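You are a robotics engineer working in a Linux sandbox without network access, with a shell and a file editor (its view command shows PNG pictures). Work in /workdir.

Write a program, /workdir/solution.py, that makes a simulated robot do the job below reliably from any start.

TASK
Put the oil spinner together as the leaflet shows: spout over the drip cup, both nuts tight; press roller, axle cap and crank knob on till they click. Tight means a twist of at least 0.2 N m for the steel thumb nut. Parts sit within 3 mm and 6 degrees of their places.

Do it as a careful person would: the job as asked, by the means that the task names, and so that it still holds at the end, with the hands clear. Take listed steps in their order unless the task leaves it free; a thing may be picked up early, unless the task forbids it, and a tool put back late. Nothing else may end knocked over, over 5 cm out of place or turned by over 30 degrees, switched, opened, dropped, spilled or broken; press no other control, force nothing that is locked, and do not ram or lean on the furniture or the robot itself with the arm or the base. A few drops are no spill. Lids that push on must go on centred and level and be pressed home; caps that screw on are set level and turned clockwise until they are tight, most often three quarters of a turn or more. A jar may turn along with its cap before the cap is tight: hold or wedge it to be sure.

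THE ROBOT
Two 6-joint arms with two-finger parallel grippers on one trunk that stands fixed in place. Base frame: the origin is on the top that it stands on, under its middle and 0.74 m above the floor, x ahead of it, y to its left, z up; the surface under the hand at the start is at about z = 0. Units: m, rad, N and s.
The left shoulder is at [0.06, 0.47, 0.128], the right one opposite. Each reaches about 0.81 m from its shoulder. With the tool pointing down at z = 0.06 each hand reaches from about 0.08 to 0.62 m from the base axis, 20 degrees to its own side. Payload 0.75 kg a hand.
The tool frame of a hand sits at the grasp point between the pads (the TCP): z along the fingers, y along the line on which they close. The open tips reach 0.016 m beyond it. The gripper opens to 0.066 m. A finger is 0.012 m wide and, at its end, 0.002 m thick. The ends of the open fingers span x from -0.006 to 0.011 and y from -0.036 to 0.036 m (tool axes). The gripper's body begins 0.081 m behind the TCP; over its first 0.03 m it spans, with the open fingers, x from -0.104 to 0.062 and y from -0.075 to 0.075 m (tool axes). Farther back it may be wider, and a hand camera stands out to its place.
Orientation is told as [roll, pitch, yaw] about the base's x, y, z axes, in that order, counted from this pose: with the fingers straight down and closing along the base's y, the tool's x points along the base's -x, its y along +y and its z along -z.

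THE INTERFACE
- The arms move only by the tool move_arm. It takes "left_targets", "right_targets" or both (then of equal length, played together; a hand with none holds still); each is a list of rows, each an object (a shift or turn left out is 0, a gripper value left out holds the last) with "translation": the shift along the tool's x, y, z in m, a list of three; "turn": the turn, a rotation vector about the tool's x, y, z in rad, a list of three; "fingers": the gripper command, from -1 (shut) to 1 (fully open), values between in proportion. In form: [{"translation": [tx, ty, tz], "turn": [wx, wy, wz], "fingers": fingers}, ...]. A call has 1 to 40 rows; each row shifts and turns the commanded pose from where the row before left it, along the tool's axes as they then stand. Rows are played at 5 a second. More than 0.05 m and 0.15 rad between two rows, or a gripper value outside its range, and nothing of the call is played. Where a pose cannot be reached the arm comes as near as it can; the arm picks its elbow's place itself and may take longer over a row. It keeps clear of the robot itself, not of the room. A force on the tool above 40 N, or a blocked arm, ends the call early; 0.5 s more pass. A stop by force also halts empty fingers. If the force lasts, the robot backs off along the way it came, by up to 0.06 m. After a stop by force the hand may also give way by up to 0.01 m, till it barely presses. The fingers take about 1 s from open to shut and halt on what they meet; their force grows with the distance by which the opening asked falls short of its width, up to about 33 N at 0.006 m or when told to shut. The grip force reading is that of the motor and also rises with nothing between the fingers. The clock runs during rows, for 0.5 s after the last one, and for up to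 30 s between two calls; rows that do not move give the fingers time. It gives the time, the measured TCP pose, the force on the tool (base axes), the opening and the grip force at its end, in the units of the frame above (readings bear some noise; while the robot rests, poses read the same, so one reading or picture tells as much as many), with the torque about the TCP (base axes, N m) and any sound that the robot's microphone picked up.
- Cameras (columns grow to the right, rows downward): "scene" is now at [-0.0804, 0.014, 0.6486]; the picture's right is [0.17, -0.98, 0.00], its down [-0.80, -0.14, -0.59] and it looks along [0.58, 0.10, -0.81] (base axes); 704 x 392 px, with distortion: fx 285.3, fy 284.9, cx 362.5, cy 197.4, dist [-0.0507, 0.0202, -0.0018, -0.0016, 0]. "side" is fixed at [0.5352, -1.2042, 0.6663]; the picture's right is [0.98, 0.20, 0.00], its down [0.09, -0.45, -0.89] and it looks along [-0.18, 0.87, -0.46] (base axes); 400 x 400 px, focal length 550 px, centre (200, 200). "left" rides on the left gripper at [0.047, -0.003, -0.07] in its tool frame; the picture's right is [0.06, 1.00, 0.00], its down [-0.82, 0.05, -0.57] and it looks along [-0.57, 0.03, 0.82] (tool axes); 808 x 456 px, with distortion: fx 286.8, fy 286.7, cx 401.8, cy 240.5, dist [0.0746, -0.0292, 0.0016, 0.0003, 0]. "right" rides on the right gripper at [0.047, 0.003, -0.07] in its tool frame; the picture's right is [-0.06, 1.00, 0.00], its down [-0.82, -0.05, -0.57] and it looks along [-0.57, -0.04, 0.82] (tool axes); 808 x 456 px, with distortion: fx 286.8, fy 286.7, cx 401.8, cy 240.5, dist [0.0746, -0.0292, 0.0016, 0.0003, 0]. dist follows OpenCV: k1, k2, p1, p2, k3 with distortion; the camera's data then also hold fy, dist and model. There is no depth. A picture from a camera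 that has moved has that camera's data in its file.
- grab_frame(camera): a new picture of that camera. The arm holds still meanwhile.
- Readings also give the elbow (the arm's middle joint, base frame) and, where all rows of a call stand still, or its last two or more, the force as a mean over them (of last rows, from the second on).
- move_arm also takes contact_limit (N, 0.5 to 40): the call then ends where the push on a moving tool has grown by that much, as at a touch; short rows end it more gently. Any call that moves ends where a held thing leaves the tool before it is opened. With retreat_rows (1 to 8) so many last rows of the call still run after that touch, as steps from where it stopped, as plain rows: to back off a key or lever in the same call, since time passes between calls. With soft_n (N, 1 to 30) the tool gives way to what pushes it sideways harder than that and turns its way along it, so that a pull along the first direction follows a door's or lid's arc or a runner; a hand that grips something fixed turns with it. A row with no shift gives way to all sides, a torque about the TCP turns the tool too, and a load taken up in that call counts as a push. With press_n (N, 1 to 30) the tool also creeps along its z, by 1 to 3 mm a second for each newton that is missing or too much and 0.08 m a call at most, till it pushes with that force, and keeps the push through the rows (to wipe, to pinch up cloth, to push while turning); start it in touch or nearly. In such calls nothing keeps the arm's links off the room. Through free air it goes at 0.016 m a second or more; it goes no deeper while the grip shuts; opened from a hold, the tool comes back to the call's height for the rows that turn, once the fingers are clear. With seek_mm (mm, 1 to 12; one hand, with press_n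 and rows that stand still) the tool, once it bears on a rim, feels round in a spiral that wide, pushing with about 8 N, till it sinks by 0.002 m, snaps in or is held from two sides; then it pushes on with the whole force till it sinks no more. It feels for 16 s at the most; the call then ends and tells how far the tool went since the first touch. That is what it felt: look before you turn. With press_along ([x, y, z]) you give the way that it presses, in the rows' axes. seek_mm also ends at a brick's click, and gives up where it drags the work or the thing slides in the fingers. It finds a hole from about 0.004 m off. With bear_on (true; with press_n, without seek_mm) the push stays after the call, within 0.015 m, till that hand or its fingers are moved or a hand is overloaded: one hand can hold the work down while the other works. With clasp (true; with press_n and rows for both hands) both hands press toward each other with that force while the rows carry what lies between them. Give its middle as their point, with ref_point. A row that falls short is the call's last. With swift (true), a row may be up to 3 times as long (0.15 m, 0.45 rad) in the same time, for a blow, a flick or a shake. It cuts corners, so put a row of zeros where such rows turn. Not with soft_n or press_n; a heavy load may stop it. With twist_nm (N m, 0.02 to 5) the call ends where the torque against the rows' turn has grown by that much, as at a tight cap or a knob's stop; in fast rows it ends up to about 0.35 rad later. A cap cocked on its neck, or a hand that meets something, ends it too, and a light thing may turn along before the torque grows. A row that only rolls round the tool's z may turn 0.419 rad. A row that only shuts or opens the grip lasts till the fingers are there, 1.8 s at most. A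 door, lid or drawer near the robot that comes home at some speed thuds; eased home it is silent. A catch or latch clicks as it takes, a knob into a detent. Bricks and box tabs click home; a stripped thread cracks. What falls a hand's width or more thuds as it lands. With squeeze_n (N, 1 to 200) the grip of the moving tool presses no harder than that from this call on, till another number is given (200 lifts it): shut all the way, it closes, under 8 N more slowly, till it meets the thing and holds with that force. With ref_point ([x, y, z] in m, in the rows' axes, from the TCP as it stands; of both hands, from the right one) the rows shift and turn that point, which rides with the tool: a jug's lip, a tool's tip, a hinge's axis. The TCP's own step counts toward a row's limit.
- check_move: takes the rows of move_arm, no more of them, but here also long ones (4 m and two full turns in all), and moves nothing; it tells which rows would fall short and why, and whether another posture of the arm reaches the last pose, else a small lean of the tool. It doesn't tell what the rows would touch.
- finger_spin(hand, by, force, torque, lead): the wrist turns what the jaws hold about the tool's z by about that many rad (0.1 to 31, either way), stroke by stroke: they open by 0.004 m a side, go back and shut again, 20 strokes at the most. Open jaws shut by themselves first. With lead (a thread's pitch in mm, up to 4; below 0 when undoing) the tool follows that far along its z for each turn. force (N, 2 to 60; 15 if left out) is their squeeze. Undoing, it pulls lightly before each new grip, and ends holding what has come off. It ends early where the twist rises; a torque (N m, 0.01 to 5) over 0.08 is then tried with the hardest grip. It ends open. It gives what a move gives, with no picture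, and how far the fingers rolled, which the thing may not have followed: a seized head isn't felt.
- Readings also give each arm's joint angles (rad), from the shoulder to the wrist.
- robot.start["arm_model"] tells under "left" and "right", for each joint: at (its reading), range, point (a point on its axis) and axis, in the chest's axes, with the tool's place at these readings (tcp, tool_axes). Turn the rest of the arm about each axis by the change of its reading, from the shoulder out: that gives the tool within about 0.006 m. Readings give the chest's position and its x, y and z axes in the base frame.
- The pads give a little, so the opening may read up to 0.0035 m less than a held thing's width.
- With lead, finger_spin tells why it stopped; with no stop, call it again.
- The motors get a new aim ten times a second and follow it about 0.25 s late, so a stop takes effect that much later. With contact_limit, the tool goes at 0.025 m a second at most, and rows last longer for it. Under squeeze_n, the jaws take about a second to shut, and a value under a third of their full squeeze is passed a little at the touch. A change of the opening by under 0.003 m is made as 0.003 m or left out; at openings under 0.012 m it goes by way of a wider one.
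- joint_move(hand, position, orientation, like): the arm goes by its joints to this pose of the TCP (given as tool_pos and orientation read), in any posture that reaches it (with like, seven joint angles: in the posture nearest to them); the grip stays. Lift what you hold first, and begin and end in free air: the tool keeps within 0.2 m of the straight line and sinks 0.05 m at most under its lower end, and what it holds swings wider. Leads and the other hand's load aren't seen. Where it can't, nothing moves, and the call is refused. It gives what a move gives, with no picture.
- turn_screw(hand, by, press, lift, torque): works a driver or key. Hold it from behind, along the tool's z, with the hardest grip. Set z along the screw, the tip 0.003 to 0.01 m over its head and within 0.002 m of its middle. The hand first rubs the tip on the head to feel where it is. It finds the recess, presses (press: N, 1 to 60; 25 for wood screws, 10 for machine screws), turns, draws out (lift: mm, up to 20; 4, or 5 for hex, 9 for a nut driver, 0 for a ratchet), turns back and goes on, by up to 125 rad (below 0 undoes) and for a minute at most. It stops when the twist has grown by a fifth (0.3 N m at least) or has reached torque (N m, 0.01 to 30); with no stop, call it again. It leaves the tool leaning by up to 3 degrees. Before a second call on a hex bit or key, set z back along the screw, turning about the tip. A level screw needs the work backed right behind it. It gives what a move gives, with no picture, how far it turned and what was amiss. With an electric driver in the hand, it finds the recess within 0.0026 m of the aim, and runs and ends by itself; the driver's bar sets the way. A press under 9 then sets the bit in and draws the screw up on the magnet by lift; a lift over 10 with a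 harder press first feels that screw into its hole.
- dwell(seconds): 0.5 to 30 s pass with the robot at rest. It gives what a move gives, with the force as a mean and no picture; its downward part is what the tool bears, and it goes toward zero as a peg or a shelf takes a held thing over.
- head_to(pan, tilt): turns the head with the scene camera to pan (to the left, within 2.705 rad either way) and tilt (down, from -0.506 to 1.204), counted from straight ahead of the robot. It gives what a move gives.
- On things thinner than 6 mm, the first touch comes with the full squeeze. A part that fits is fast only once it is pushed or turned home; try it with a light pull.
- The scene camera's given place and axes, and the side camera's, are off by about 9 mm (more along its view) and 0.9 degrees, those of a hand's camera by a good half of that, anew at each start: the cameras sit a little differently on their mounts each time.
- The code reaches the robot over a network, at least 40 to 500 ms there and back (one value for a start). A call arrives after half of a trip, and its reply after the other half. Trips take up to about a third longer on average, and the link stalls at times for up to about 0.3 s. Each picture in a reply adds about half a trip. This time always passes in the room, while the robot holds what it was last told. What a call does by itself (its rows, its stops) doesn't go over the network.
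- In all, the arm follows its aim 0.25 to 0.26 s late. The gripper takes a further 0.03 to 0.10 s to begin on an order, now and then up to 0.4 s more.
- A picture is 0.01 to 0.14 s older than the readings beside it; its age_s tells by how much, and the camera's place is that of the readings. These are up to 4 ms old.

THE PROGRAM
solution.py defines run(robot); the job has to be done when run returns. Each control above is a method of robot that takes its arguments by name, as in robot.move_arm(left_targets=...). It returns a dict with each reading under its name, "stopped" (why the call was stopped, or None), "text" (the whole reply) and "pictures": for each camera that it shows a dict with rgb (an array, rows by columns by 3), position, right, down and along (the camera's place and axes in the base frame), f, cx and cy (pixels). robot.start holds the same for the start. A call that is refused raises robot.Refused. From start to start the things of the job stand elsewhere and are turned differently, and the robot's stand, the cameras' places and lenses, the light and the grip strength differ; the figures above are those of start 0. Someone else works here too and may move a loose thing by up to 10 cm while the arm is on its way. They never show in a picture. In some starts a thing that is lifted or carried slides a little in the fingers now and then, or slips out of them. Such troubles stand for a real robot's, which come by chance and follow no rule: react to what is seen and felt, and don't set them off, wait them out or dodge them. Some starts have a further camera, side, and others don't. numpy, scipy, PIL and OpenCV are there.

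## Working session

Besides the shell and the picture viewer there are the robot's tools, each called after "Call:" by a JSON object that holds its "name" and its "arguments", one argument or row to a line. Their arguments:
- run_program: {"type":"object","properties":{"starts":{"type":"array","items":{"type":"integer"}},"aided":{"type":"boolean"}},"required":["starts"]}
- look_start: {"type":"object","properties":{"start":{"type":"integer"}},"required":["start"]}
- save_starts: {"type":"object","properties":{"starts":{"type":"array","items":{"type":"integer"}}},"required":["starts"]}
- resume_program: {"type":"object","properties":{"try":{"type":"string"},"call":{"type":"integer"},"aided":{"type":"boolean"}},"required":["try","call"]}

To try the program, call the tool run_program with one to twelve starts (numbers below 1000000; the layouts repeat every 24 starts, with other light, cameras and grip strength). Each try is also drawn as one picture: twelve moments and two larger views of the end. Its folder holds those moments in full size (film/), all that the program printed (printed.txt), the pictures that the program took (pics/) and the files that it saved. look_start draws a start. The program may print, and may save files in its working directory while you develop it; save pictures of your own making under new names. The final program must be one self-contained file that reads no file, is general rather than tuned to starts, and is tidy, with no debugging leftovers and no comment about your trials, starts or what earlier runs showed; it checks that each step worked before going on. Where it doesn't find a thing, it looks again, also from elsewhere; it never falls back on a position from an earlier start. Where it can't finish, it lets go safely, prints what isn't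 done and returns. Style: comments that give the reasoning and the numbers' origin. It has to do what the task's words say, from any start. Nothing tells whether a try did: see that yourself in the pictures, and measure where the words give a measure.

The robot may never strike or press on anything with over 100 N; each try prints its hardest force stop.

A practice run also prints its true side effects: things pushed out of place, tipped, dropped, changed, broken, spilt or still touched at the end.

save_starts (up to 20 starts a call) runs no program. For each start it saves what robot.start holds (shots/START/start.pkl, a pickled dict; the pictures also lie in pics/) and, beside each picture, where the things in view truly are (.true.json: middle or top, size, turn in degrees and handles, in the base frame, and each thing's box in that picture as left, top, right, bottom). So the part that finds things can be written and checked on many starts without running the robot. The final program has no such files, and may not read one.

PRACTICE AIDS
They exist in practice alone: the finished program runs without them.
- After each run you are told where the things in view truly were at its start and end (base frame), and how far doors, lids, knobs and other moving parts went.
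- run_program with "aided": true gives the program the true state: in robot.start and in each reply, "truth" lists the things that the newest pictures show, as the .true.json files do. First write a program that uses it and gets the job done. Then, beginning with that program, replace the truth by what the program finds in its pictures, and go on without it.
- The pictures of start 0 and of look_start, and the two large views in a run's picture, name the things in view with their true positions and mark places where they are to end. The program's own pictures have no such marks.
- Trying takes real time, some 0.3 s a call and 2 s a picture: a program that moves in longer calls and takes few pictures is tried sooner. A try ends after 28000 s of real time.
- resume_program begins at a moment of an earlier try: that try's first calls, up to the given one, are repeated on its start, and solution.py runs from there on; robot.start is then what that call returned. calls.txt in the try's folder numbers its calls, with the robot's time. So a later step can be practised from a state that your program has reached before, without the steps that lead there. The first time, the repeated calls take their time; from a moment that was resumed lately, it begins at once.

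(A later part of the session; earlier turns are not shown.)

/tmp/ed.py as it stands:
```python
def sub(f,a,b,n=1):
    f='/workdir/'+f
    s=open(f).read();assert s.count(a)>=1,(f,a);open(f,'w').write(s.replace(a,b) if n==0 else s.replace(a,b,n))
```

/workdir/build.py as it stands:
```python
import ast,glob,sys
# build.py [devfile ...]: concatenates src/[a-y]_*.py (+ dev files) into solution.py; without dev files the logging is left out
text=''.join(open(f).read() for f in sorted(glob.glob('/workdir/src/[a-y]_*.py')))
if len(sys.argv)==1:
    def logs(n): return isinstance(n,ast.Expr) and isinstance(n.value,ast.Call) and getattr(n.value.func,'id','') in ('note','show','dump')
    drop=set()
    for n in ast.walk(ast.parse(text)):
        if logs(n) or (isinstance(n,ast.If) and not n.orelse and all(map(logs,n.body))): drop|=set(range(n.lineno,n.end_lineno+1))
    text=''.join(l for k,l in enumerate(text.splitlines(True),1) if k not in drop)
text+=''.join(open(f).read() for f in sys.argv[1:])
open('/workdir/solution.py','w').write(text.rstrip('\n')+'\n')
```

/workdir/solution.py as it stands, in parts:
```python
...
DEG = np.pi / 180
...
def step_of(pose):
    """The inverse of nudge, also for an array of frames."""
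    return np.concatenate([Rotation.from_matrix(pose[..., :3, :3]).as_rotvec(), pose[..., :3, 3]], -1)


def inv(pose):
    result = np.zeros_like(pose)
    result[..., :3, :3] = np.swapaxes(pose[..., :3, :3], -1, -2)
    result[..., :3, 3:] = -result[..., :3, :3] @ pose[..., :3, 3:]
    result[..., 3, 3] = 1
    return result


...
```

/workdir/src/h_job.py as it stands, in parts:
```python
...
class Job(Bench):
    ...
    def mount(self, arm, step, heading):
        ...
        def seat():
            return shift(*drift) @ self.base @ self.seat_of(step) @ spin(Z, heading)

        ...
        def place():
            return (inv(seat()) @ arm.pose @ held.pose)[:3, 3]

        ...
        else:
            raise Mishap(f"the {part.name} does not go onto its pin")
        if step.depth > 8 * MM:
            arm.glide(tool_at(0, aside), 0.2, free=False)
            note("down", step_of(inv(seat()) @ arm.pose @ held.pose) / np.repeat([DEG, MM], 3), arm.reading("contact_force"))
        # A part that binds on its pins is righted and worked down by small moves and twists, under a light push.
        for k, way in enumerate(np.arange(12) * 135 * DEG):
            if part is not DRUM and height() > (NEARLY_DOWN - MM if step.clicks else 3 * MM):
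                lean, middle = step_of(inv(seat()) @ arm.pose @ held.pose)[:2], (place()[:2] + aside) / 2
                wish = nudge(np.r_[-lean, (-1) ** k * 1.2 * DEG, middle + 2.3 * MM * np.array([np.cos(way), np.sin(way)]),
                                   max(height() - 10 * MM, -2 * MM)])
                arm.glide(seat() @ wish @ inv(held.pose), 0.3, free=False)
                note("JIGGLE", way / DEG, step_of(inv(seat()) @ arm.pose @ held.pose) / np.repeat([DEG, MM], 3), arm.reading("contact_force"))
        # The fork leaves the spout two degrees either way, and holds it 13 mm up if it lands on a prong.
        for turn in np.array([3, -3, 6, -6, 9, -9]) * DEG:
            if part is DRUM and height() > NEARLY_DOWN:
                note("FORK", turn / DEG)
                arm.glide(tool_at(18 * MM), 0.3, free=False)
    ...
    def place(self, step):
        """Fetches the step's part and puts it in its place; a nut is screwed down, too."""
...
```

```bash
cd /workdir; python - <<'EOF'
import sys
sys.path.insert(0,'/tmp')
from ed import sub
sub('src/h_job.py','''                lean, middle = step_of(inv(seat()) @ arm.pose @ held.pose)[:2], (place()[:2] + aside) / 2
''','''                lean = np.clip(step_of(inv(seat()) @ arm.pose @ held.pose)[:2], -2 * DEG, 2 * DEG)
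                middle = (place()[:2] + aside) / 2
''')
EOF
python build.py; python dev/lint.py; wc solution.py; sed -n '/^# -* shapes/,/^# -* the arms/p' solution.py | head -470
```

```text
undefined set()
unused eye in outline 220
unused eye in outline 245
unused eye in hides 248
2567 lines; longest 125 ; over 120: 15 ; over 130: 0
  2566  17245 137457 solution.py
# ---------------------------------------------------------------- shapes

def ring(radius, height, count):
    """Points of a level circle and its tangents."""
    angle = np.arange(count) * 2 * np.pi / count
    cos, sin, flat = np.cos(angle), np.sin(angle), np.zeros(count)
    return np.c_[radius * cos, radius * sin, flat + height], np.c_[-sin, cos, flat]


def rim(radius, height, density):
    """Points of a round edge and its tangents."""
    return ring(radius, height, int(np.clip(2 * np.pi * radius * density, 12, 120)))


def line(start, end, density):
    """Points of a straight edge and its tangents."""
    count = int(np.clip(length(end - start) * density, 3, 60))
    return np.linspace(start, end, count), np.tile(unit(end - start), (count, 1))


class Tube:
    """An upright cylinder, perhaps bored or tapered.

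    edges names those that show well in pictures: t and b for the outer rims at top and bottom, i and j for
    the bore's, s for the two sides. A rim that is not sharp shows further in, by the bevel. A dome is the radius
    of a top rim that is well rounded; where it does not bound the outline, it shows as a change of shading.
    """

    def __init__(self, radius, bottom, top, edges="tsb", bore=0.0, foot=None, bevel=0.0, dome=0.0, at=(0, 0, 0), turn=EYE):
        self.radius, self.bottom, self.top = radius * MM, bottom * MM, top * MM
        self.bore, self.bevel, self.dome, self.foot = bore * MM, bevel * MM, dome * MM, (foot or radius) * MM
        self.edges, self.pose = edges, shift(*np.array(at) * MM) @ turn
        self.ball = np.array([0, 0, (top + bottom) / 2, np.hypot(radius, (top - bottom) / 2)]) * MM

    def outline(self, eye, density):
        cut = self.dome or self.bevel
        rims = {"t": (self.radius - cut, self.top - cut), "i": (self.bore, self.top),
                "b": (self.foot - self.bevel, self.bottom + self.bevel), "j": (self.bore, self.bottom)}
        found = [rim(radius, height, density) for key, (radius, height) in rims.items() if key in self.edges]
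        if self.dome:
            points, tangents = found[0]
            out = unit(np.cross(tangents, points - eye))    # to where the line of sight grazes the rounding
            out *= np.sign((out * points)[:, :2].sum(1, keepdims=True))
            shading = unit(unit(points * (1, 1, 0)) + (0, 0, 1.5))
            found[0] = points + self.dome * np.where(out[:, Z:] > 0, out, shading), tangents
        level = self.foot + (self.radius - self.foot) * (eye[Z] - self.bottom) / (self.top - self.bottom)
        if "s" in self.edges and abs(level) < length(eye[:2]):
            for side in (-1, 1):
                angle = np.arctan2(eye[Y], eye[X]) + side * np.arccos(level / length(eye[:2]))
                out = np.array([np.cos(angle), np.sin(angle), 0])
                low, high = self.foot * out + [0, 0, self.bottom], self.radius * out + [0, 0, self.top - self.dome]
                found.append(line(0.92 * low + 0.08 * high, 0.08 * low + 0.92 * high, density))
        return found

    def hides(self, eye, points):
        slack = 0.25 * MM + 1.2 * self.bevel + 0.25 * self.dome    # keeps a shape from hiding its own edges
        ray = points - eye
        rise = np.where(abs(ray[:, Z]) < 1e-9, 1e-9, ray[:, Z])
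        ends = np.sort([(self.bottom + slack - eye[Z]) / rise, (self.top - slack - eye[Z]) / rise], axis=0)
        first, last = np.maximum(ends[0], 0), np.minimum(ends[1], 1)
        nearest = np.clip(-(ray[:, :2] @ eye[:2]) / (length(ray[:, :2]) ** 2 + 1e-12), first, last)
        taper = (self.radius - self.foot) / (self.top - self.bottom)
        radii = [length(eye[:2] + t[:, None] * ray[:, :2]) + taper * (self.top - eye[Z] - t * rise)
                 for t in (first, last, nearest)]
        in_bore = np.maximum(*radii[:2]) < self.bore + slack if self.bore else False
        return (first < last) & (np.min(radii, 0) < self.radius - slack) & np.logical_not(in_bore)

    def surface(self, step):
        rings = [(np.interp(z, (self.bottom, self.top), (self.foot, self.radius)), z)
                 for z in span(self.bottom, self.top, step)]
        rings += [(radius, self.top) for radius in span(self.bore, self.radius, step)[:-1]]
        return np.vstack([ring(radius, z, max(int(2 * np.pi * radius / step), 6))[0] for radius, z in rings])


class Bead(Tube):
    """A rolled rim. Its outer outline shows all round, the inner one only before the inside of its vessel."""

    def __init__(self, radius, top, thickness):
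        super().__init__(radius, top - thickness, top, bore=radius - thickness, bevel=thickness / 4)

    def outline(self, eye, density):
        half = (self.top - self.bottom) / 2
        points, tangents = rim(self.radius - half, self.top - half, density)
        out = half * unit(np.cross(points - eye, tangents)) * np.sign(eye[Z] - self.top)
        near = ((eye - points) * points)[:, :2].sum(1) > 0
        return [(points + out, tangents), ((points - out)[near], tangents[near])]


class Slab:
    """A plate with a convex plan, corners anticlockwise. Its edges are used short of the rounded corners."""

    def __init__(self, corners, bottom, top, edges="t", corner=2.0, pose=EYE):
        self.corners, self.bottom, self.top = np.array(corners) * MM, bottom * MM, top * MM
        self.edges, self.corner, self.pose = edges, corner * MM, pose
        self.ahead = unit(np.roll(self.corners, -1, 0) - self.corners)
        out = np.c_[self.ahead[:, Y], -self.ahead[:, X], np.zeros(len(corners))]
        self.normals = np.vstack([out, (0, 0, 1), (0, 0, -1)])
        self.offsets = np.r_[(out[:, :2] * self.corners).sum(1), self.top, -self.bottom]
        middle = self.corners.mean(0)
        self.ball = np.r_[middle, self.top, length(self.corners - middle).max() + self.top - self.bottom]

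    def outline(self, eye, density):
        starts = self.corners + self.corner * self.ahead
        ends = np.roll(self.corners, -1, 0) - self.corner * self.ahead
        return [line(np.r_[start, z], np.r_[end, z], density) for start, end in zip(starts, ends)
                for key, z in (("t", self.top), ("b", self.bottom)) if key in self.edges]

    def hides(self, eye, points):
        rate = (points - eye) @ self.normals.T + 1e-12
        crossing = (self.offsets - 0.3 * MM - self.normals @ eye) / rate
        return np.where(rate < 0, crossing, 0).max(1).clip(0) < np.where(rate > 0, crossing, 1).min(1).clip(None, 1)

    def surface(self, step):
        plan = np.column_stack(grid(*map(span, self.corners.min(0), self.corners.max(0), (step, step))))
        plan = plan[(plan @ self.normals[:-2, :2].T <= self.offsets[:-2] + 1e-6).all(1)]
        return np.vstack([np.c_[plan, np.full(len(plan), z)] for z in (self.bottom, self.top)])


class Wire:
    """A straight edge that hides nothing."""

    pose, ball = EYE, np.zeros(4)

    def __init__(self, start, end):
        self.start, self.end = np.array(start) * MM, np.array(end) * MM

    def outline(self, eye, density):
        return [line(self.start, self.end, density)]

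    def hides(self, eye, points):
        return np.zeros(len(points), bool)


class Body:
    """A rigid set of shapes. Each has a frame, and a ball (middle and radius) that encloses it."""

    def __init__(self, *shapes):
        self.shapes = [(shape, shape.pose) for shape in shapes]

    def joined(self, others):
        """This body with others, each given with its frame."""
        result = Body()
        result.shapes = self.shapes + [(shape, pose @ own) for body, pose in others for shape, own in body.shapes]
        return result

    def outline(self, eye, density):
        """The points of the edges that the eye sees, and their tangents."""
        found = [(apply(pose, points), tangents @ pose[:3, :3].T)
                 for (shape, pose), own_eye in zip(self.shapes, apply(self.backs, eye))
                 for points, tangents in shape.outline(own_eye, density)]
        points, tangents = (np.vstack(column) for column in zip(*found))
        seen = ~self.hides(eye, points)
        return points[seen], tangents[seen]

    def hides(self, eye, points):
        hidden = np.zeros(len(points), bool)
        if self.shapes and len(points):
            to_balls = self.balls[:, :3] - eye
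            in_line = unit(points - eye) @ to_balls.T > np.sqrt(abs(length(to_balls) ** 2 - self.balls[:, 3] ** 2))
            in_line |= length(to_balls) < self.balls[:, 3]
            for k in np.flatnonzero(in_line.any(0)):
                some, back = in_line[:, k], self.backs[k]
                hidden[some] |= self.shapes[k][0].hides(apply(back, eye), apply(back, points[some]))
        return hidden

    @cached_property
    def backs(self):
        return inv(np.array([pose for _, pose in self.shapes]))

    @cached_property
    def balls(self):
        return np.array([[*pose[:3, :3] @ shape.ball[:3] + pose[:3, 3], shape.ball[3]] for shape, pose in self.shapes])

    def surface(self, step):
        return np.vstack([apply(pose, shape.surface(step)) for shape, pose in self.shapes])

    @cached_property
    def cloud(self):
        """Points on the surface, closer together than a finger is wide."""
        return self.surface(7 * MM)


def box(x0, x1, y0, y1):
    return [(x0, y0), (x1, y0), (x1, y1), (x0, y1)]


# ---------------------------------------------------------------- the parts

# All sizes were measured by fitting these shapes to close pictures of the parts. A part's frame lies under its
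# axis as it stands. The base's frame lies under the centre pin, x towards the wheel's side, the cup towards -y.
POST, AXLE, CRANK, CUP_RING = 112.0, 51.4, 29.1, -108.4

BASE = Body(
    Slab([(-40, -141.8), (40, -141.8), (129.6, -50), (129.6, 59.7), (-129.6, 59.7), (-129.6, -50)], 0, 12.6, corner=12),
    Slab(box(-100.4, -43.7, -70.4, -45.7), 14, 14.1),                                   # label
    Tube(24.2, 14, 15.9, "t", at=(0, CUP_RING, 0)),
    Tube(42, 14, 47, ""), Tube(50, 47, 49.5, "t"),                                      # pedestal
    Tube(12.5, 49.5, 63.4, "t"), Tube(4, 63.4, 101, "s"),                               # collar and centre pin
    *[shape for side in (-1, 1) for shape in (
        Tube(8.5, 14, 107.2, "ts", at=(side * POST, 0, 0)),                             # post
        Tube(3.9, 107.2, 168, "s", at=(side * POST, 0, 0)),                             # its stud
        Tube(3.1, 29, 65, "s", at=(side * 10.2, -76.8, 0)))])                           # fork for the spout

# The leaflet leans back from its foot edge (its frame, x away from the robot); its stand ends 193 mm behind.
# Its place is found to 10 mm only, so for what it hides it is taken that much wider and thicker.
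SHEET = Slab(box(0, 308, -210, 210), -1, 0, pose=shift(z=5 * MM) @ spin(Y, -59 * DEG))
LEAFLET = Body(Slab(box(0, 308, -220, 220), -1, 10, pose=SHEET.pose))
LEAFLET_DEPTH = 193 * MM

UPRIGHT, LYING, UPTURNED = 0.0, 90 * DEG, 180 * DEG
HEADINGS = np.arange(0, 360, 15) * DEG
AT_AXIS = tuple((0, 0, heading) for heading in HEADINGS)
AT_DRUM_WALL = tuple((69 * np.cos(a), 69 * np.sin(a), a + side * 90 * DEG) for a in HEADINGS for side in (-1, 1))
ACROSS_BAR = tuple((x, 0, heading) for x in (0, 20, -20) for heading in (0, 180 * DEG))


@dataclass(eq=False)
class Part:
    name: str
    body: Body                  # its first shape has the part's colour
    colour: str
    width: float                # mm between the pads
    floor: float                # mm above the part's foot that the fingertips go down to
    grips: tuple = AT_AXIS      # where in its plan the pads may close (mm), and the hand's heading there
    rests: tuple = (UPRIGHT,)   # the leans at which it can rest on the table, the usual one first
    mark: Body = None           # the detail that tells which way it faces
    turns: tuple = ()           # the turns that change nothing but the mark's place
    is_round: bool = True       # whether its turn about its own axis is of no account
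    squeeze: float = 200.0      # N; 200 is the gripper's full force
    pad: float = 4.0            # mm along the tool's x at which it is held; the pads' middle is at 4

    @cached_property
    def height(self):
        return self.body.cloud[:, Z].max()

    @cached_property
    def radius(self):
        return length(self.body.cloud[:, :2]).max()

    @cached_property
    def centre(self):
        """Roughly its centre of mass."""
        return np.array([0, 0, self.body.cloud[:, Z].mean()])

    @cached_property
    def face(self):
        """Points on the coloured shape."""
        return Body(self.body.shapes[0][0]).surface(max(self.radius / 8, 2.5 * MM))

    def resting(self, lean):
        """The part's frame as it rests with that lean, its middle over the origin."""
        pose = spin(Y, lean) @ shift(z=-self.height / 2)
        return shift(z=-apply(pose, self.body.cloud)[:, Z].min()) @ pose


ANY_YAW, HALF_TURN = spin(Z, np.arange(0, 360, 1.5) * DEG), spin(Z, np.r_[0, np.pi])
SPOUT = Tube(6, 72, 96, "ts", at=(0, 0, 8), turn=spin(X, 90 * DEG))
AXLE_PIN = Tube(4, 10, 41, "ts", bevel=0.5, at=(AXLE, 0, 0))
BAR_HOLES = [Tube(radius, 9.9, 10, "t", at=(x, 0, 0)) for x, radius in ((-POST, 4.5), (0, 5.2), (POST, 4.5))]
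CRANK_PIN = Tube(3, 11.2, 25, "ts", bevel=0.5, at=(CRANK, 0, 0))
HOLE = Body(Tube(3.5, 0, 0.1, "b"), Tube(40, -3, 3, "", 8))    # the hood keeps grazing views from counting


def push_on(name, tube, colour, floor, rests=(UPRIGHT, LYING)):
    """A cylinder with a blind hole in its foot."""
    return Part(name, Body(tube), colour, 2 * tube.radius / MM, floor, rests=rests, mark=HOLE,
                turns=np.array([EYE, shift(z=tube.top) @ spin(Y, UPTURNED)]))


BUSH = Part("bearing bush", Body(Tube(11, 0, 10, "tsbij", 4.45, bevel=0.2)), "white", 22, 2, rests=(UPRIGHT, LYING))
CUP = Part("drip cup", Body(Tube(24.4, 0, 27.4, "b", 23.6, foot=21.6), Tube(20.2, 0, 1.35, "t"), Bead(25.2, 28.2, 1.6)),
           "yellow", 49, 14, rests=(UPRIGHT, LYING), squeeze=8)
DRUM = Part("drum", Body(Tube(70, 0, 80, "tis", 67.9), Tube(69, 0, 2, "", 13.3), Tube(16.5, 2, 13.1, "ti", 13.3), SPOUT),
            "steel", 2, 58, AT_DRUM_WALL, mark=Body(SPOUT), turns=ANY_YAW, is_round=False)
BASKET = Part("basket", Body(Tube(58, 0, 44.6, "tisb", 54.8), Tube(57, 0, 2, ""), Tube(9, 2, 44.6, "ts"),
                             Tube(4, 44.6, 96, "ts", bevel=0.5)), "orange", 8, 72)
LID = Part("lid", Body(Tube(15, 9.5, 21.3, "tsbi", 4.95, bevel=0.3), Tube(72, 6, 9, "t", 4.95), Tube(66, 0, 6, "", 64)),
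           "black", 29.6, 11.5)
SLEEVE = Part("spacer sleeve", Body(Tube(9, 0, 40, "tsbij", 4.45, bevel=0.2)), "black", 18, 22, rests=(UPRIGHT, LYING))
BAR = Part("bridge bar", Body(Slab(box(-128, 128, -18, 18), 0, 10, "tb", 3), AXLE_PIN, *BAR_HOLES),
           "green", 36, 1.5, ACROSS_BAR, mark=Body(AXLE_PIN), turns=HALF_TURN, is_round=False)
NUT = Part("thumb nut", Body(Tube(12.3, 3.5, 14, "tsbi", 4.2), Tube(8, 0, 3.5, "bj", 4.2)), "steel", 25.2, 1.5,
           rests=(UPRIGHT, LYING), pad=3)
SPUN_NUT = replace(NUT, floor=4, pad=0)    # on its stud it is held on the tool's axis, so that a roll turns it
WHEEL = Part("hand wheel", Body(Tube(37.2, 0, 11.2, "t"), Tube(40, 2.6, 9.4, "tb"), Tube(9.9, 11.2, 22, "tis", 4.43),
                                CRANK_PIN),
             "red", 19.8, 13, mark=Body(CRANK_PIN), turns=ANY_YAW, is_round=False)
ROLLER = push_on("drive roller", Tube(11, 0, 18, bevel=0.3), "blue", 5)
CAP = push_on("axle cap", Tube(9, 0, 13, bevel=0.1, dome=2.8), "white", 3)
KNOB = push_on("crank knob", Tube(9, 0, 36, bevel=0.2, dome=3.5), "tan", 16, rests=(LYING, UPRIGHT))
# ---------------------------------------------------------------- pictures

# The outline of a finger as the hand's camera sees it (tool frame, mm, y outwards from the pad), fitted to
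# pictures at several openings: its far edge, its tip and its near edge.
FINGER_EDGES = np.array([[(-3.6, 0.5, 9.3), (-21.2, 5.4, -38.8)],
                         [(9.3, 0.0, 14.8), (3.3, 0.0, 14.75)],
                         [(15.3, 17.7, -21.3), (7.6, 0.5, 17.4)]])

# Brightness and two colour differences.
OPPONENTS = np.float32([[1 / 3, 1, 0.5], [1 / 3, -1, 0.5], [1 / 3, 0, -1]])


def finger_edges(opening, side):
    return (FINGER_EDGES + [0, opening / MM / 2, 0]) * [1, side, 1]


class View:
    """One picture. pose is the camera's frame in the room; a hand's camera also has a mount and fingers in view."""

    def __init__(self, picture, opening=None):
        self.rgb = cv2.GaussianBlur(picture["rgb"].astype(np.float32), (0, 0), 0.7)
        self.tones = np.sqrt(self.rgb + 10) @ OPPONENTS    # the root evens out the grain of dark and light places
        self.size = np.array(self.rgb.shape[1::-1])
        self.focal = np.array([picture["f"], picture.get("fy", picture["f"])])
        self.centre = np.array([picture["cx"], picture["cy"]])
        self.distortion = picture.get("dist", np.zeros(5))
        axes = Rotation.from_matrix(np.column_stack([picture["right"], picture["down"], picture["along"]]))
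        self.read = self.pose = frame(axes.as_matrix(), picture["position"])
        self.opening, self.mount = opening, None

    @cached_property
    def tint(self):
        """Logs of brightness, of red to green and of blue to green, counted from those of the bare table."""
        logs = np.log(self.rgb + 4) @ np.float32([[1 / 3, 1, 0], [1 / 3, -1, -1], [1 / 3, 0, 1]])
        points = apply(inv(self.pose), np.column_stack(grid(span(0.03, 0.6, 0.01), span(-0.55, 0.6, 0.01), [0])))
        samples = np.vstack([self.sample(logs, self.project(points[self.shows(points)])), (np.log(120), 0, 0)])
        return logs - np.median(samples[length(samples[:, 1:]) < 0.28], axis=0).astype(np.float32)    # it is grey

    def project(self, points):
        """Pixels of points in the camera's frame."""
        depth = np.maximum(points[..., Z], MM)
        x, y = np.clip(points[..., X] / depth, -2.2, 2.2), np.clip(points[..., Y] / depth, -1.4, 1.4)
        k1, k2, p1, p2, k3 = self.distortion
        r2 = np.minimum(x * x + y * y, 3.2)    # beyond the picture's corners the polynomial would fold back
        gain = 1 + r2 * (k1 + r2 * (k2 + r2 * k3))
        return self.centre + self.focal * np.stack([x * gain + 2 * p1 * x * y + p2 * (r2 + 2 * x * x),
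                                                    y * gain + p1 * (r2 + 2 * y * y) + 2 * p2 * x * y], -1)

    def shows(self, points):
        """Which points (camera's frame) lie within the picture and not behind the fingers."""
        pixels = self.project(points)
        seen = (points[..., Z] > 0.02) & (pixels > 5).all(-1) & (pixels < self.size - 6).all(-1)
        if self.mount is not None:
            rays = unit(points @ self.mount[:3, :3].T)
            for side in (-1, 1):
                edges = finger_edges(self.opening, side) * MM - self.mount[:3, 3]
                normals = unit(np.cross(edges[:, 0], edges[:, 1]))
                normals *= np.sign(normals @ edges[[2, 0, 0], [0, 1, 1]].T).diagonal()[:, None]
                seen &= (rays @ normals.T < -0.012).any(-1)    # 0.012 rad is some three pixels
            # The fingers' roots come into view from the sides as they shut.
            wide = (self.opening / 2 + 7 * MM) / (19 * MM)
            seen &= (rays[..., X] > -0.42 * rays[..., Z]) | (abs(rays[..., Y]) < wide * rays[..., Z])
        return seen

    def sample(self, image, pixels):
        flat = pixels.reshape(-1, 2).astype(np.float32)
        padded = np.resize(flat, (len(flat) // 1024 + 1, 1024, 2))    # remap takes 32767 rows or columns at most
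        values = cv2.remap(image, padded, None, cv2.INTER_LINEAR, borderMode=cv2.BORDER_REPLICATE)
        return values.reshape((-1,) + image.shape[2:])[:len(flat)].reshape(pixels.shape[:-1] + image.shape[2:])

    def density(self, pose):
        """Points per metre of outline that make one every 2.5 pixels."""
        return 0.4 * self.focal[0] / max(length(self.pose[:3, 3] - pose[:3, 3]), 0.08)

    def outline(self, body, pose, others=None):
        """The body's edges that show: points (room), their pixels and the edges' normals in the picture."""
        eye = self.pose[:3, 3]
        points, tangents = body.outline(apply(inv(pose), eye), self.density(pose))
        points, tangents = apply(pose, points), tangents @ pose[:3, :3].T
        seen = self.shows(apply(inv(self.pose), points))
        if others is not None:
            seen[seen] = ~others.hides(eye, points[seen])
        return points[seen], *self.trace(points[seen], tangents[seen])

    def trace(self, points, tangents):
        """The pixels of points on edges (room), and the edges' normals in the picture."""
        pixels, ahead = self.project(apply(inv(self.pose), np.array([points, points + 1e-4 * tangents])))
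        return pixels, unit(ahead - pixels)[:, ::-1] * (1, -1)

    def edges_near(self, pixels, normals, reach):
        """How far along each normal the likeliest edge lies (pixels), and how strong it is (0 to 1)."""
        steps = np.arange(-reach - 1, reach + 1.01, 0.5)
        across = pixels[:, None] + steps[:, None] * normals[:, None]
        along = np.c_[-normals[:, Y], normals[:, X]][:, None]
        profile = sum(self.sample(self.tones, across + k * along) for k in (-1, 0, 1)) / 3
        slope = length(profile[:, 4:] - profile[:, :-4])
        before, here, after, steps = slope[:, :-2], slope[:, 1:-1], slope[:, 2:], steps[3:-3]
        peak = (here > before) & (here >= after) & (here > 0.25)    # the grain stays under 0.25
        merit = peak * np.sqrt(np.minimum(here, 2.5)) * np.exp(-0.5 * (steps / (0.6 * reach)) ** 2)
        best = np.arange(len(pixels)), merit.argmax(1)
        summit = 0.25 * (before - after)[best] / np.minimum((before + after - 2 * here)[best], -1e-6)
        return np.where(peak[best], steps[best[1]] + summit, 0), peak[best] * np.minimum(here[best] / 1.5, 1)

    def has_edge(self, pixels, normals):
        gaps, strengths = self.edges_near(pixels, normals, 2)
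        return (abs(gaps) < 0.9) & (strengths > 0)

    def contrast(self, image, pixels, offsets):
        """How much the image differs between the two sides of each pixel; 1.5 is a clear edge."""
        change = self.sample(image, pixels + offsets) - self.sample(image, pixels - offsets)
        return np.minimum(length(change.reshape(pixels.shape[:-1] + (image[0, 0].size,))), 1.5)

    def best_motion(self, body, pose, motions, others=None, image=None, blur=1.0):
        """The pose after that one of the motions (room) which brings the body's outline onto the most contrast."""
        points, _, normals = self.outline(body, pose, others)
        if len(points) < 6:
            return pose
        keep = slice(None, None, len(points) // 200 + 1)
        points, offset = points[keep], 1.5 * blur * normals[keep]
        image = cv2.GaussianBlur(self.tones if image is None else image, (0, 0), blur)
        merit = [self.contrast(image, self.project(apply(inv(self.pose) @ some, points)), offset).mean(1)
                 for some in np.array_split(motions, len(motions) // 1000 + 1)]
        return motions[np.concatenate(merit).argmax()] @ pose


@dataclass
class Fit:
    pose: np.ndarray
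    support: float        # the share of the outline that lies on an edge of the picture
    count: int            # the points of the outline that show
    weight: np.ndarray    # 6 x 6, how firmly the picture holds the pose (inverse covariance)


def fit(views, body, pose, spread, others=None, reach=6, expected=None, pivot=None):
    """Moves the body until its outline lies on the edges in the pictures.

    spread (three turns in degrees, three shifts in mm, in the pivot's frame) tells how far it may be from the
    expected pose; reach is how many pixels its outline may be off at first.
    """
    expected = pose if expected is None else expected
    pivot = shift(*expected[:3, 3]) if pivot is None else pivot
    prior = np.diag(1 / (np.array(spread) * np.repeat([DEG, MM], 3)) ** 2)
    for reach in [r for r in (12, 9, 6, 4) if r <= reach] + [3, 2, 2]:
        rates, gaps, strengths = [], [], []
        for view in views:
            points, pixels, normals = view.outline(body, pose, others)
            gap, strength = view.edges_near(pixels, normals, reach)
            seen = inv(view.pose)
            pull = np.column_stack([((view.project(apply(seen, points + 1e-5 * axis)) - pixels) * normals).sum(1)
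                                    for axis in pivot[:3, :3].T]) / 1e-5
            rates.append(np.c_[np.cross(apply(inv(pivot), points), pull), pull])
            gaps.append(gap)
            strengths.append(strength)
        rate, gap, strength = np.vstack(rates), np.concatenate(gaps), np.concatenate(strengths)
        if len(gap) < 6:
            return Fit(expected, 0.0, 0, np.zeros((6, 6)))
        strayed, step = step_of(inv(pivot) @ pose @ inv(expected) @ pivot), np.zeros(6)
        for _ in range(5):
            # Points on another edge count for little; neighbours err alike, so each is trusted to a pixel only.
            trust = strength / (1 + ((gap - rate @ step) / (0.17 * reach)) ** 2)
            weight = rate.T @ (trust[:, None] * rate)
            step = np.linalg.solve(weight + prior, rate.T @ (trust * gap) - prior @ strayed)
        pose = pivot @ nudge(step) @ inv(pivot) @ pose
    return Fit(pose, np.mean((abs(gap - rate @ step) < 0.7) & (strength > 0)), len(gap), weight)


# ---------------------------------------------------------------- finding things

# The bounds of each colour's tint (see View.tint), from pictures of the parts in many lights.
COLOURS = {"green": [(-1.2, -0.6, -0.5), (0.3, -0.15, -0.08)], "blue": [(-1.2, -0.6, 0.15), (0.3, -0.1, 0.8)],
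           "red": [(-1.2, 0.68, -0.35), (0.3, 1.6, 0.1)], "orange": [(-1.2, 0.33, -1.2), (0.3, 0.75, -0.25)],
           "tan": [(-0.7, 0.08, -0.5), (0.6, 0.32, -0.14)], "yellow": [(-1.4, 0.05, -3), (0.3, 0.4, -0.5)],
           "black": [(-3, -0.06, -0.06), (-0.55, 0.06, 0.06)], "white": [(0, -0.05, -0.08), (0.9, 0.06, 0.05)],
           "steel": [(-0.65, -0.05, -0.05), (0.4, 0.05, 0.05)]}

# The table is mapped from straight above, at the heights where the parts have their top edges.
CELL = 2 * MM
MAP_X, MAP_Y = np.arange(-0.02, 0.72, CELL), np.arange(-0.62, 0.68, CELL)
MAP_LEVELS = np.array([12, 26, 42, 80]) * MM
CONVINCING = 0.3    # the merit from which a thing counts as seen
```

```bash
cd /workdir; sed -n '/^CONVINCING = /,/^# -* the arms/p' solution.py; grep -n -i "note(\|show(\|dump(\|SETTLELOG\|traceback\|truth\|start [0-9]\|trial\|pickle\|open(" solution.py
```

```text
CONVINCING = 0.3    # the merit from which a thing counts as seen
CERTAIN = 0.55      # and the one that shadows and other things do not reach
FALL_RANGE = 0.13   # how far from under the hand a fallen part is looked for in every pose
LENIENT = 3.5       # how much more the colour of a thing that is expected may differ: shadows and reflections


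@dataclass(eq=False)
class Thing:
    part: Part
    pose: np.ndarray         # in the room while it is loose, in the tool's frame while held, else in the base's
    merit: float = 1.0       # how well the pictures bear it out, from 0 to 1
    oriented: bool = True    # false until its mark has been seen
    sure: bool = False       # whether it has been found again, beyond doubt, where a near view had missed it

    @property
    def middle(self):
        return apply(self.pose, (0, 0, self.part.height / 2))

    @property
    def lean(self):
        return round(lean_of(self.pose) / LYING) * LYING

    @property
    def askew(self):
        """Whether it leans on something, so that its lean is only roughly known."""
        return abs(lean_of(self.pose) - self.lean) > 1.5 * DEG

    @property
    def bottom(self):
        return apply(self.pose, self.part.body.cloud)[:, Z].min()


def likeness(tint, colour, slack=1.0):
    low, high = np.float32(COLOURS[colour])
    beyond = np.maximum(np.maximum((low - tint) / np.float32([slack, 1, 1]), tint - high), 0)    # shadows darken
    return np.exp(-((beyond / np.float32([0.15, 0.05, 0.05]) / slack) ** 2).sum(-1))


class Map:
    """The views' tints, projected onto one level and blended; near and steep views count most."""

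    def __init__(self, views, level, screen=None):
        points = np.column_stack(grid(MAP_X[::4], MAP_Y[::4], [level]))
        fine = np.stack(np.meshgrid(np.arange(len(MAP_Y)) / 4, np.arange(len(MAP_X)) / 4), -1).astype(np.float32)
        total, weights = 0, 1e-3
        for view in views:
            eye, local = view.pose[:3, 3], apply(inv(view.pose), points)
            weight = view.shows(local) * ((eye[Z] - level) / length(local) ** 2) ** 3
            if screen:
                weight[weight > 0] *= ~screen.hides(eye, points[weight > 0])
            coarse = np.c_[view.project(local), weight].reshape(len(MAP_X[::4]), -1, 3).astype(np.float32)
            coarse[..., 2] = cv2.erode(coarse[..., 2], np.ones((3, 3)))
            coarse = cv2.remap(coarse, fine, None, cv2.INTER_LINEAR, borderMode=cv2.BORDER_REPLICATE)
            total = total + coarse[..., 2:] * cv2.remap(view.tint, coarse[..., :2].copy(), None, cv2.INTER_LINEAR)
            weights = weights + coarse[..., 2:]
        self.tint = total / weights

    @cached_property
    def edges(self):
        """The products of the slopes, scaled so that a clear edge gives 1 across itself and 0 along itself."""
        x, y = np.gradient(self.tint, axis=(0, 1))
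        products = np.array([(x * x).sum(-1), 2 * (x * y).sum(-1), (y * y).sum(-1)])
        return products / (products[0] + products[2] + 0.04 ** 2)

    @staticmethod
    def mean_over(image, points, weights=1.0):
        """For each cell, the mean of the image over the points laid out round that cell."""
        cells = np.round(points[:, :2] / CELL).astype(int)
        half = abs(cells).max()
        kernel = np.zeros((2 * half + 1, 2 * half + 1), np.float32)
        np.add.at(kernel, tuple((cells + half).T), weights / len(points))
        return cv2.filter2D(image, -1, kernel, borderType=cv2.BORDER_CONSTANT)

    def filled(self, face, colour, poses):
        """For each cell, how much of the face has the colour in the best of the poses, and which pose that is."""
        coloured = likeness(self.tint, colour)
        scores = [self.mean_over(coloured, apply(pose, face)) for pose in poses]
        return np.max(scores, 0), np.argmax(scores, 0)

    def outlined(self, body):
        """For each cell, how much of the upright body's outline lies along edges."""
        points, tangents = body.outline(np.array([0, 0, 9.0]), 2 / CELL)
        x, y, _ = tangents.T
        return sum(self.mean_over(image, points, weights) for image, weights in zip(self.edges, (y * y, -x * y, x * x)))


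def peaks(scores, count):
    """The highest cells that lie 20 mm apart, if they come near the best: their indices and their shifts."""
    scores = cv2.GaussianBlur(scores, (0, 0), 1)
    scores = scores * (scores >= cv2.dilate(scores, np.ones((21, 21))))
    cells = [np.unravel_index(k, scores.shape) for k in np.argsort(-scores, None)[:count]]
    return [(cell, shift(MAP_X[cell[0]], MAP_Y[cell[1]])) for cell in cells if scores[cell] > max(0.6 * scores.max(), 0.1)]


def nearest_views(views, point, count):
    """The views that show the point largest and from most nearly above."""
    views = [view for view in views if view.shows(apply(inv(view.pose), [point]))[0]]
    return sorted(views, key=lambda view: length(view.pose[:3, 3] - point) ** 2 / (view.pose[Z, 3] - point[Z]))[:count]


def merit_of(view, part, found, others, slack):
    """How far a fit is borne out by edges and colour, from 0 to 1; it is less where little of the part shows."""
    eye, face = view.pose[:3, 3], apply(found.pose, part.face)
    face = apply(inv(view.pose), face[~others.joined([(part.body, found.pose)]).hides(eye, face)])
    colours = likeness(view.sample(view.tint, view.project(face[view.shows(face)])), part.colour, slack)
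    whole = len(part.body.outline(apply(inv(found.pose), eye), view.density(found.pose))[0])
    return found.support * colours.sum() / (len(colours) + 1) * min(found.count / min(0.6 * whole, 60), 1)


def weigh(view, thing, others, doubt, slack=LENIENT, height=0.2):
    """The thing as one view shows it, when its place is known to within doubt, and its height as given (mm)."""
    part = thing.part
    has_heading = part is BAR or thing.lean == LYING
    yaws = span(-1, 1, 0.34) * (4 if part is BAR else 12) * DEG if has_heading else [0]
    x, y, yaw = grid(*[span(-doubt, doubt, doubt / 6) * MM] * 2, yaws)
    pose = view.best_motion(part.body, thing.pose, about(thing.middle, shift(x, y) @ spin(Z, yaw)), others)
    spread = (2, 2, 2, 4, 4, 1.5) if thing.askew else (0.01, 0.01, 5 if has_heading else 0.01, 4, 4, height)
    found = fit([view], part.body, pose, spread, others, reach=4)
    return Thing(part, found.pose, merit_of(view, part, found, others, slack), thing.oriented)


def mark_outlines(thing, mark, turns, eye, density, others):
    """What the eye would see of the thing's mark after each of the turns: points, tangents, the turn's number."""
    part, found = thing.part, []
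    for number, pose in enumerate(thing.pose @ turns):
        points, tangents = mark.outline(apply(inv(pose), eye), density)
        found.append(np.c_[apply(pose, points), tangents @ pose[:3, :3].T, np.full(len(points), number)])
    found = np.vstack(found)
    found = found[~others.joined([(part.body, thing.pose)]).hides(eye, found[:, :3])]
    return found[:, :3], found[:, 3:6], found[:, 6].astype(int)


def edge_votes(view, thing, others):
    """For each of the thing's turns: above 0 if its mark would lie on edges, below if it would lie on none."""
    part, density = thing.part, view.density(thing.pose)
    points, tangents, numbers = mark_outlines(thing, part.mark, part.turns, view.pose[:3, 3], density, others)
    shown = view.shows(apply(inv(view.pose), points))
    pixels, normals = view.trace(points[shown], tangents[shown])
    whole = len(part.mark.outline(np.array([0, 0, -1.0]), density)[0])
    return np.bincount(numbers[shown], view.contrast(view.tones, pixels, 1.5 * normals) - 0.7, len(part.turns)) / whole


def hole_votes(view, thing, others):
    """For each end of a push-on part: up to 1 if it is darker in the middle, down to -1 if it is plain.

    The logs of brightness differ by 0.5 and more at a hole, by under 0.05 at a plain end. A part that was fitted
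    the wrong way round is off by up to 3 mm along its axis, so the hole is looked for at several places.
    """
    votes, eye = np.zeros(2), view.pose[:3, 3]
    places = shift(*grid([-MM, 0, MM], [-MM, 0, MM], span(-2, 3, 1) * MM))
    probes = apply(places, np.vstack([ring(1.3 * MM, 0, 8)[0], ring(6.2 * MM, 0, 16)[0]])).reshape(-1, 3)
    for end, pose in enumerate(thing.pose @ thing.part.turns):
        local, facing = apply(inv(view.pose) @ pose, probes), unit(pose[:3, 3] - eye) @ pose[:3, Z]
        if facing > 0.25 and view.shows(local).all() and not others.hides(eye, apply(pose, probes)).any():
            light = view.sample(view.tint[..., 0], view.project(local)).reshape(len(places), -1)
            darker = (np.percentile(light[:, 8:], 10, axis=1) - light[:, :8].mean(1)).max()
            width = 7 * MM * facing * view.focal[0] / length(pose[:3, 3] - eye)    # of the hole, in pixels
            votes[end] = min(width / 6, 1) ** 2 * np.clip(darker / 0.2 - 1, -1, 1)
    return votes


def orient(thing, views, others):
    """Turns the thing so that its mark lies where the views show it. Gives the turns that are still open."""
    part, votes, sights = thing.part, [np.zeros(len(thing.part.turns))], [None]
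    for view in views:
        seen = weigh(view, thing, others, 3)
        if seen.merit > CONVINCING:
            votes.append((hole_votes if part.mark is HOLE else edge_votes)(view, seen, others))
            sights.append((view, seen))
    scores = np.sum(votes, 0)
    best = scores.argmax()
    turns = inv(part.turns[best]) @ part.turns
    rivals = (length(step_of(turns)[:, :3]) > 25 * DEG) & (scores > scores[best] - 0.25)
    # Where a mark may be at any angle, not seeing it elsewhere does not tell just where it is.
    thing.pose, thing.oriented = thing.pose @ part.turns[best], not rivals.any() and (len(turns) == 2 or scores[best] > 0.1)
    clearest = sights[np.array(votes)[:, best].argmax()]
    if thing.oriented and clearest and part.turns is ANY_YAW:
        view, seen = clearest
        thing.pose = fit([view], part.body, seen.pose @ part.turns[best], (0.01, 0.01, 2, 1, 1, 0.5), others, reach=3).pose
    return np.vstack([EYE[None], turns[rivals]])


def overlap(one, other):
    """Whether two things would be in the same place."""
    plans = [cKDTree(apply(thing.pose, thing.part.body.cloud)[:, :2]) for thing in (one, other)]
    return min(plans[0].query(other.middle[:2])[0], plans[1].query(one.middle[:2])[0]) < 9 * MM


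def find(parts, views, known, screen, tumbled):
    """Things for as many of the parts as the views show, apart from the known bodies (body, pose).

    Colour and outline on the map propose places; fitting the part to the best views of each decides.
    """
    maps, others, proposals = {}, Body().joined(known), []
    taken = cKDTree(np.vstack([apply(pose, body.cloud) for body, pose in known]))
    free = taken.query(np.column_stack(grid(MAP_X[::2], MAP_Y[::2], [0.012])), distance_upper_bound=8 * MM)[0] > 1
    free = cv2.resize(free.reshape(len(MAP_X[::2]), -1).astype(np.float32), (len(MAP_Y), len(MAP_X)))
    for part in dict.fromkeys(parts):
        for lean in part.rests[:2 if part in tumbled else 1]:
            yaws = np.arange(0, 180, 7.5 if part is BAR else 20) if part is BAR or lean == LYING else np.zeros(1)
            poses = spin(Z, yaws * DEG) @ part.resting(lean)
            level = abs(MAP_LEVELS - apply(poses[0], part.face)[:, Z].max() + 3 * MM).argmin()
            if level not in maps:
                maps[level] = Map(views, MAP_LEVELS[level], screen)
            scores, which = maps[level].filled(part.face, part.colour, poses)
            if len(poses) == 1:
                scores *= maps[level].outlined(part.body)
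            for cell, place in peaks(scores * free, 5):
                thing = Thing(part, place @ poses[which[cell]], oriented=part.mark is None)
                seen = sorted((weigh(view, thing, others, 7, 1) for view in nearest_views(views, thing.middle, 3)),
                              key=lambda thing: -thing.merit)
                if seen:
                    seen[0].merit = np.mean([thing.merit for thing in seen[:2]])
                    proposals.append(seen[0])
    found, wanted = [], list(parts)
    for thing in sorted(proposals, key=lambda thing: -thing.merit):
        if thing.merit > CONVINCING and thing.part in wanted and not any(overlap(thing, other) for other in found):
            wanted.remove(thing.part)
            found.append(thing)
    return found


def rests_near(part, known, screen, near):
    """The ways in which a fallen part could rest on the known bodies: turns about its centre, and places for each.

    At each place and turn it is lowered till it touches; it would stay where no slight turn lets it sink further.
    """
    cell, step = (3 * MM, 15 * DEG) if part.radius < 20 * MM else (6 * MM, 11.25 * DEG)
    count, margin = int(FALL_RANGE / cell), int(length(part.body.cloud - part.centre).max() / cell) + 1
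    points = np.vstack([apply(pose, body.surface(0.7 * cell)) for body, pose in known])
    cells = np.round((points - near)[:, :2] / cell).astype(int)
    inside = (abs(cells) <= count + margin).all(1)
    ground = np.zeros((2 * (count + margin) + 1,) * 2, np.float32)
    np.maximum.at(ground, tuple(cells[inside].T + count + margin), points[inside, Z])
    shifted = sliding_window_view(ground, (2 * count + 1,) * 2)
    x, y = grid(*[np.arange(-count, count + 1) * cell] * 2)
    in_the_open = ~screen.hides(near + (0, 0, 9), np.c_[near[X] + x, near[Y] + y, 0 * x])
    # Upside down, the other parts look the same or cannot be taken.
    leans = np.array([spin(Z, way) @ spin(Y, lean) @ spin(Z, -way)
                      for lean in span(0, UPTURNED if part in (CUP, NUT) else LYING, step)
                      for way in np.linspace(0, 2 * np.pi, int(2 * np.pi * np.sin(lean) / step) + 1, endpoint=False)])
    alike = leans[:, :3, Z] @ leans[:, :3, Z].T > np.cos(1.5 * step)
    for yaw in np.arange(0, 180, 7.5 if part is BAR else 180) * DEG:
        turns, heights = leans @ spin(Z, yaw) @ shift(*-part.centre), []
        for cloud in apply(turns, part.body.cloud).astype(np.float32):
            under = shifted[tuple(np.round(cloud[:, :2] / cell).astype(int).T + margin)]
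            heights.append((under - cloud[:, Z, None, None]).max(0).ravel())
        heights = np.array(heights)
        for turn, height, neighbours in zip(turns, heights, alike):
            stays = in_the_open & (height < heights[neighbours].min(0) + 0.3 * MM)
            if stays.any():
                yield turn, np.c_[near[X] + x, near[Y] + y, height][stays]


def rate_rests(part, views, rests):
    """The poses of the rests, sorted by the contrast along their outline and the colour within it."""
    blur, rated = 1.2 if part.radius < 20 * MM else 2.5, []
    images = [(cv2.GaussianBlur(view.tones, (0, 0), blur), likeness(view.tint, part.colour, 2)) for view in views]
    for turn, places in rests:
        typical, poses, scores = shift(*places.mean(0)) @ turn, shift(*places.T) @ turn, []
        for view, (tones, colour) in zip(views, images):
            eye, face = apply(inv(typical), view.pose[:3, 3]), part.face[::len(part.face) // 40 + 1]
            points, tangents = (some[::len(some) // 40 + 1] for some in part.body.outline(eye, view.density(typical)))
            normals = view.trace(apply(typical, points), tangents @ turn[:3, :3].T)[1]
            outline, inside = (view.project(apply(inv(view.pose) @ poses, some))
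                               for some in (points, face[~part.body.hides(eye, face)]))
            coloured = view.sample(colour, inside).sum(1) / (inside.shape[1] + 1)
            scores.append(coloured * view.contrast(tones, outline, 1.5 * blur * normals).mean(1))
        scores = np.sort(scores, 0)[-3:].mean(0)    # it may be hidden in the other views
        rated += [(scores[k], poses[k]) for k in np.argsort(-scores)[:8]]
    return [pose for _, pose in sorted(rated, key=lambda rest: -rest[0])]


def find_fallen(part, views, known, screen, near):
    """The part, in whatever pose it has come to rest near a point, as a list of one thing or none."""
    others, tried, found = screen.joined(known), [], []

    def fitted(pose, spread, bonus=0.0):
        pose = fit(views, part.body, pose, spread, others, reach=9, pivot=shift(*apply(pose, part.centre))).pose
        merits = [merit_of(view, part, fit([view], part.body, pose, (0.3, 0.3, 0.3, 1, 1, 1), others, reach=3), others, 2)
                  for view in views]
        return Thing(part, pose, np.mean(sorted(merits)[-3:]) + bonus, part.mark is None)

    for pose in rate_rests(part, views, rests_near(part, known, screen, near)):
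        face = apply(pose, part.face)
        if len(tried) < 20 and all(tree.query(face)[0].max() > 3 * MM + part.radius / 12 for tree in tried):
            tried.append(cKDTree(face))
            found.append(fitted(pose, (8, 8, 8, 5, 5, 5)))
            if not Thing(part, pose).askew:    # the likelier rest, whose lean and height are known exactly
                found.append(fitted(pose, (0.01, 0.01, 8, 5, 5, 0.3), 0.08))
    return sorted((thing for thing in found if thing.merit > CONVINCING + 0.1), key=lambda thing: -thing.merit)[:1]


def find_base(view, body):
    """The best fit of the base, with what is fitted to it, to a green plate in the view."""
    poses, plate = spin(Z, np.arange(0, 360, 10) * DEG), Body(BASE.shapes[0][0]).surface(6 * MM)
    scores, which = Map([view], 12 * MM).filled(plate, "green", poses)
    x, y, yaw = grid(*[span(-18, 18, 3) * MM] * 2, span(-9, 9, 1.5) * DEG)
    fits = [Fit(EYE, 0.0, 0, EYE)]
    for cell, place in peaks(scores, 2):
        middle = apply(place @ poses[which[cell]], plate.mean(0))
        for turn in HEADINGS[::6]:    # the plate's plan alone hardly tells its sides apart
            pose = about(middle, spin(Z, turn)) @ place @ poses[which[cell]]
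            pose = view.best_motion(body, pose, about(middle, shift(x, y) @ spin(Z, yaw)), blur=1.5)
            fits.append(fit([view], body, pose, (0.7, 0.7, 5, 15, 15, 8), reach=6))
    return max(fits, key=lambda found: found.support)


def find_leaflet(view):
    """The leaflet, which faces the robot: the place of its sheet that is bright inside and has the table before it."""
    x, y = grid(span(0.3, 0.66, 0.004), span(-0.3, 0.3, 0.006))
    along, across = grid(span(4, 304, 20) * MM, span(-204, 204, 34) * MM)
    inside = apply(SHEET.pose, np.c_[along, across, 0 * along])
    border = inside[(along < 5 * MM) | ((abs(across) > 200 * MM) & (along < 0.09))]
    outside = border + np.where(border[:, :1] < 5 * MM, (-10 * MM, 0, -8 * MM), np.sign(border * (0, 1, 0)) * 14 * MM)
    light = [view.sample(view.tint[..., 0], view.project(apply(inv(view.pose) @ shift(x, y), points)))
             for points in (border, outside)]
    best = np.clip(light[0] - light[1], -0.3, 0.3).mean(1).argmax()
    return shift(x[best], y[best])


# ---------------------------------------------------------------- the arms
```

```bash
cd /workdir; python build.py; python -c "import solution"; cp solution.py /tmp/solution_057.py; rm -rf /tmp/src_057; cp -r src /tmp/src_057
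```

```text
(no output)
```

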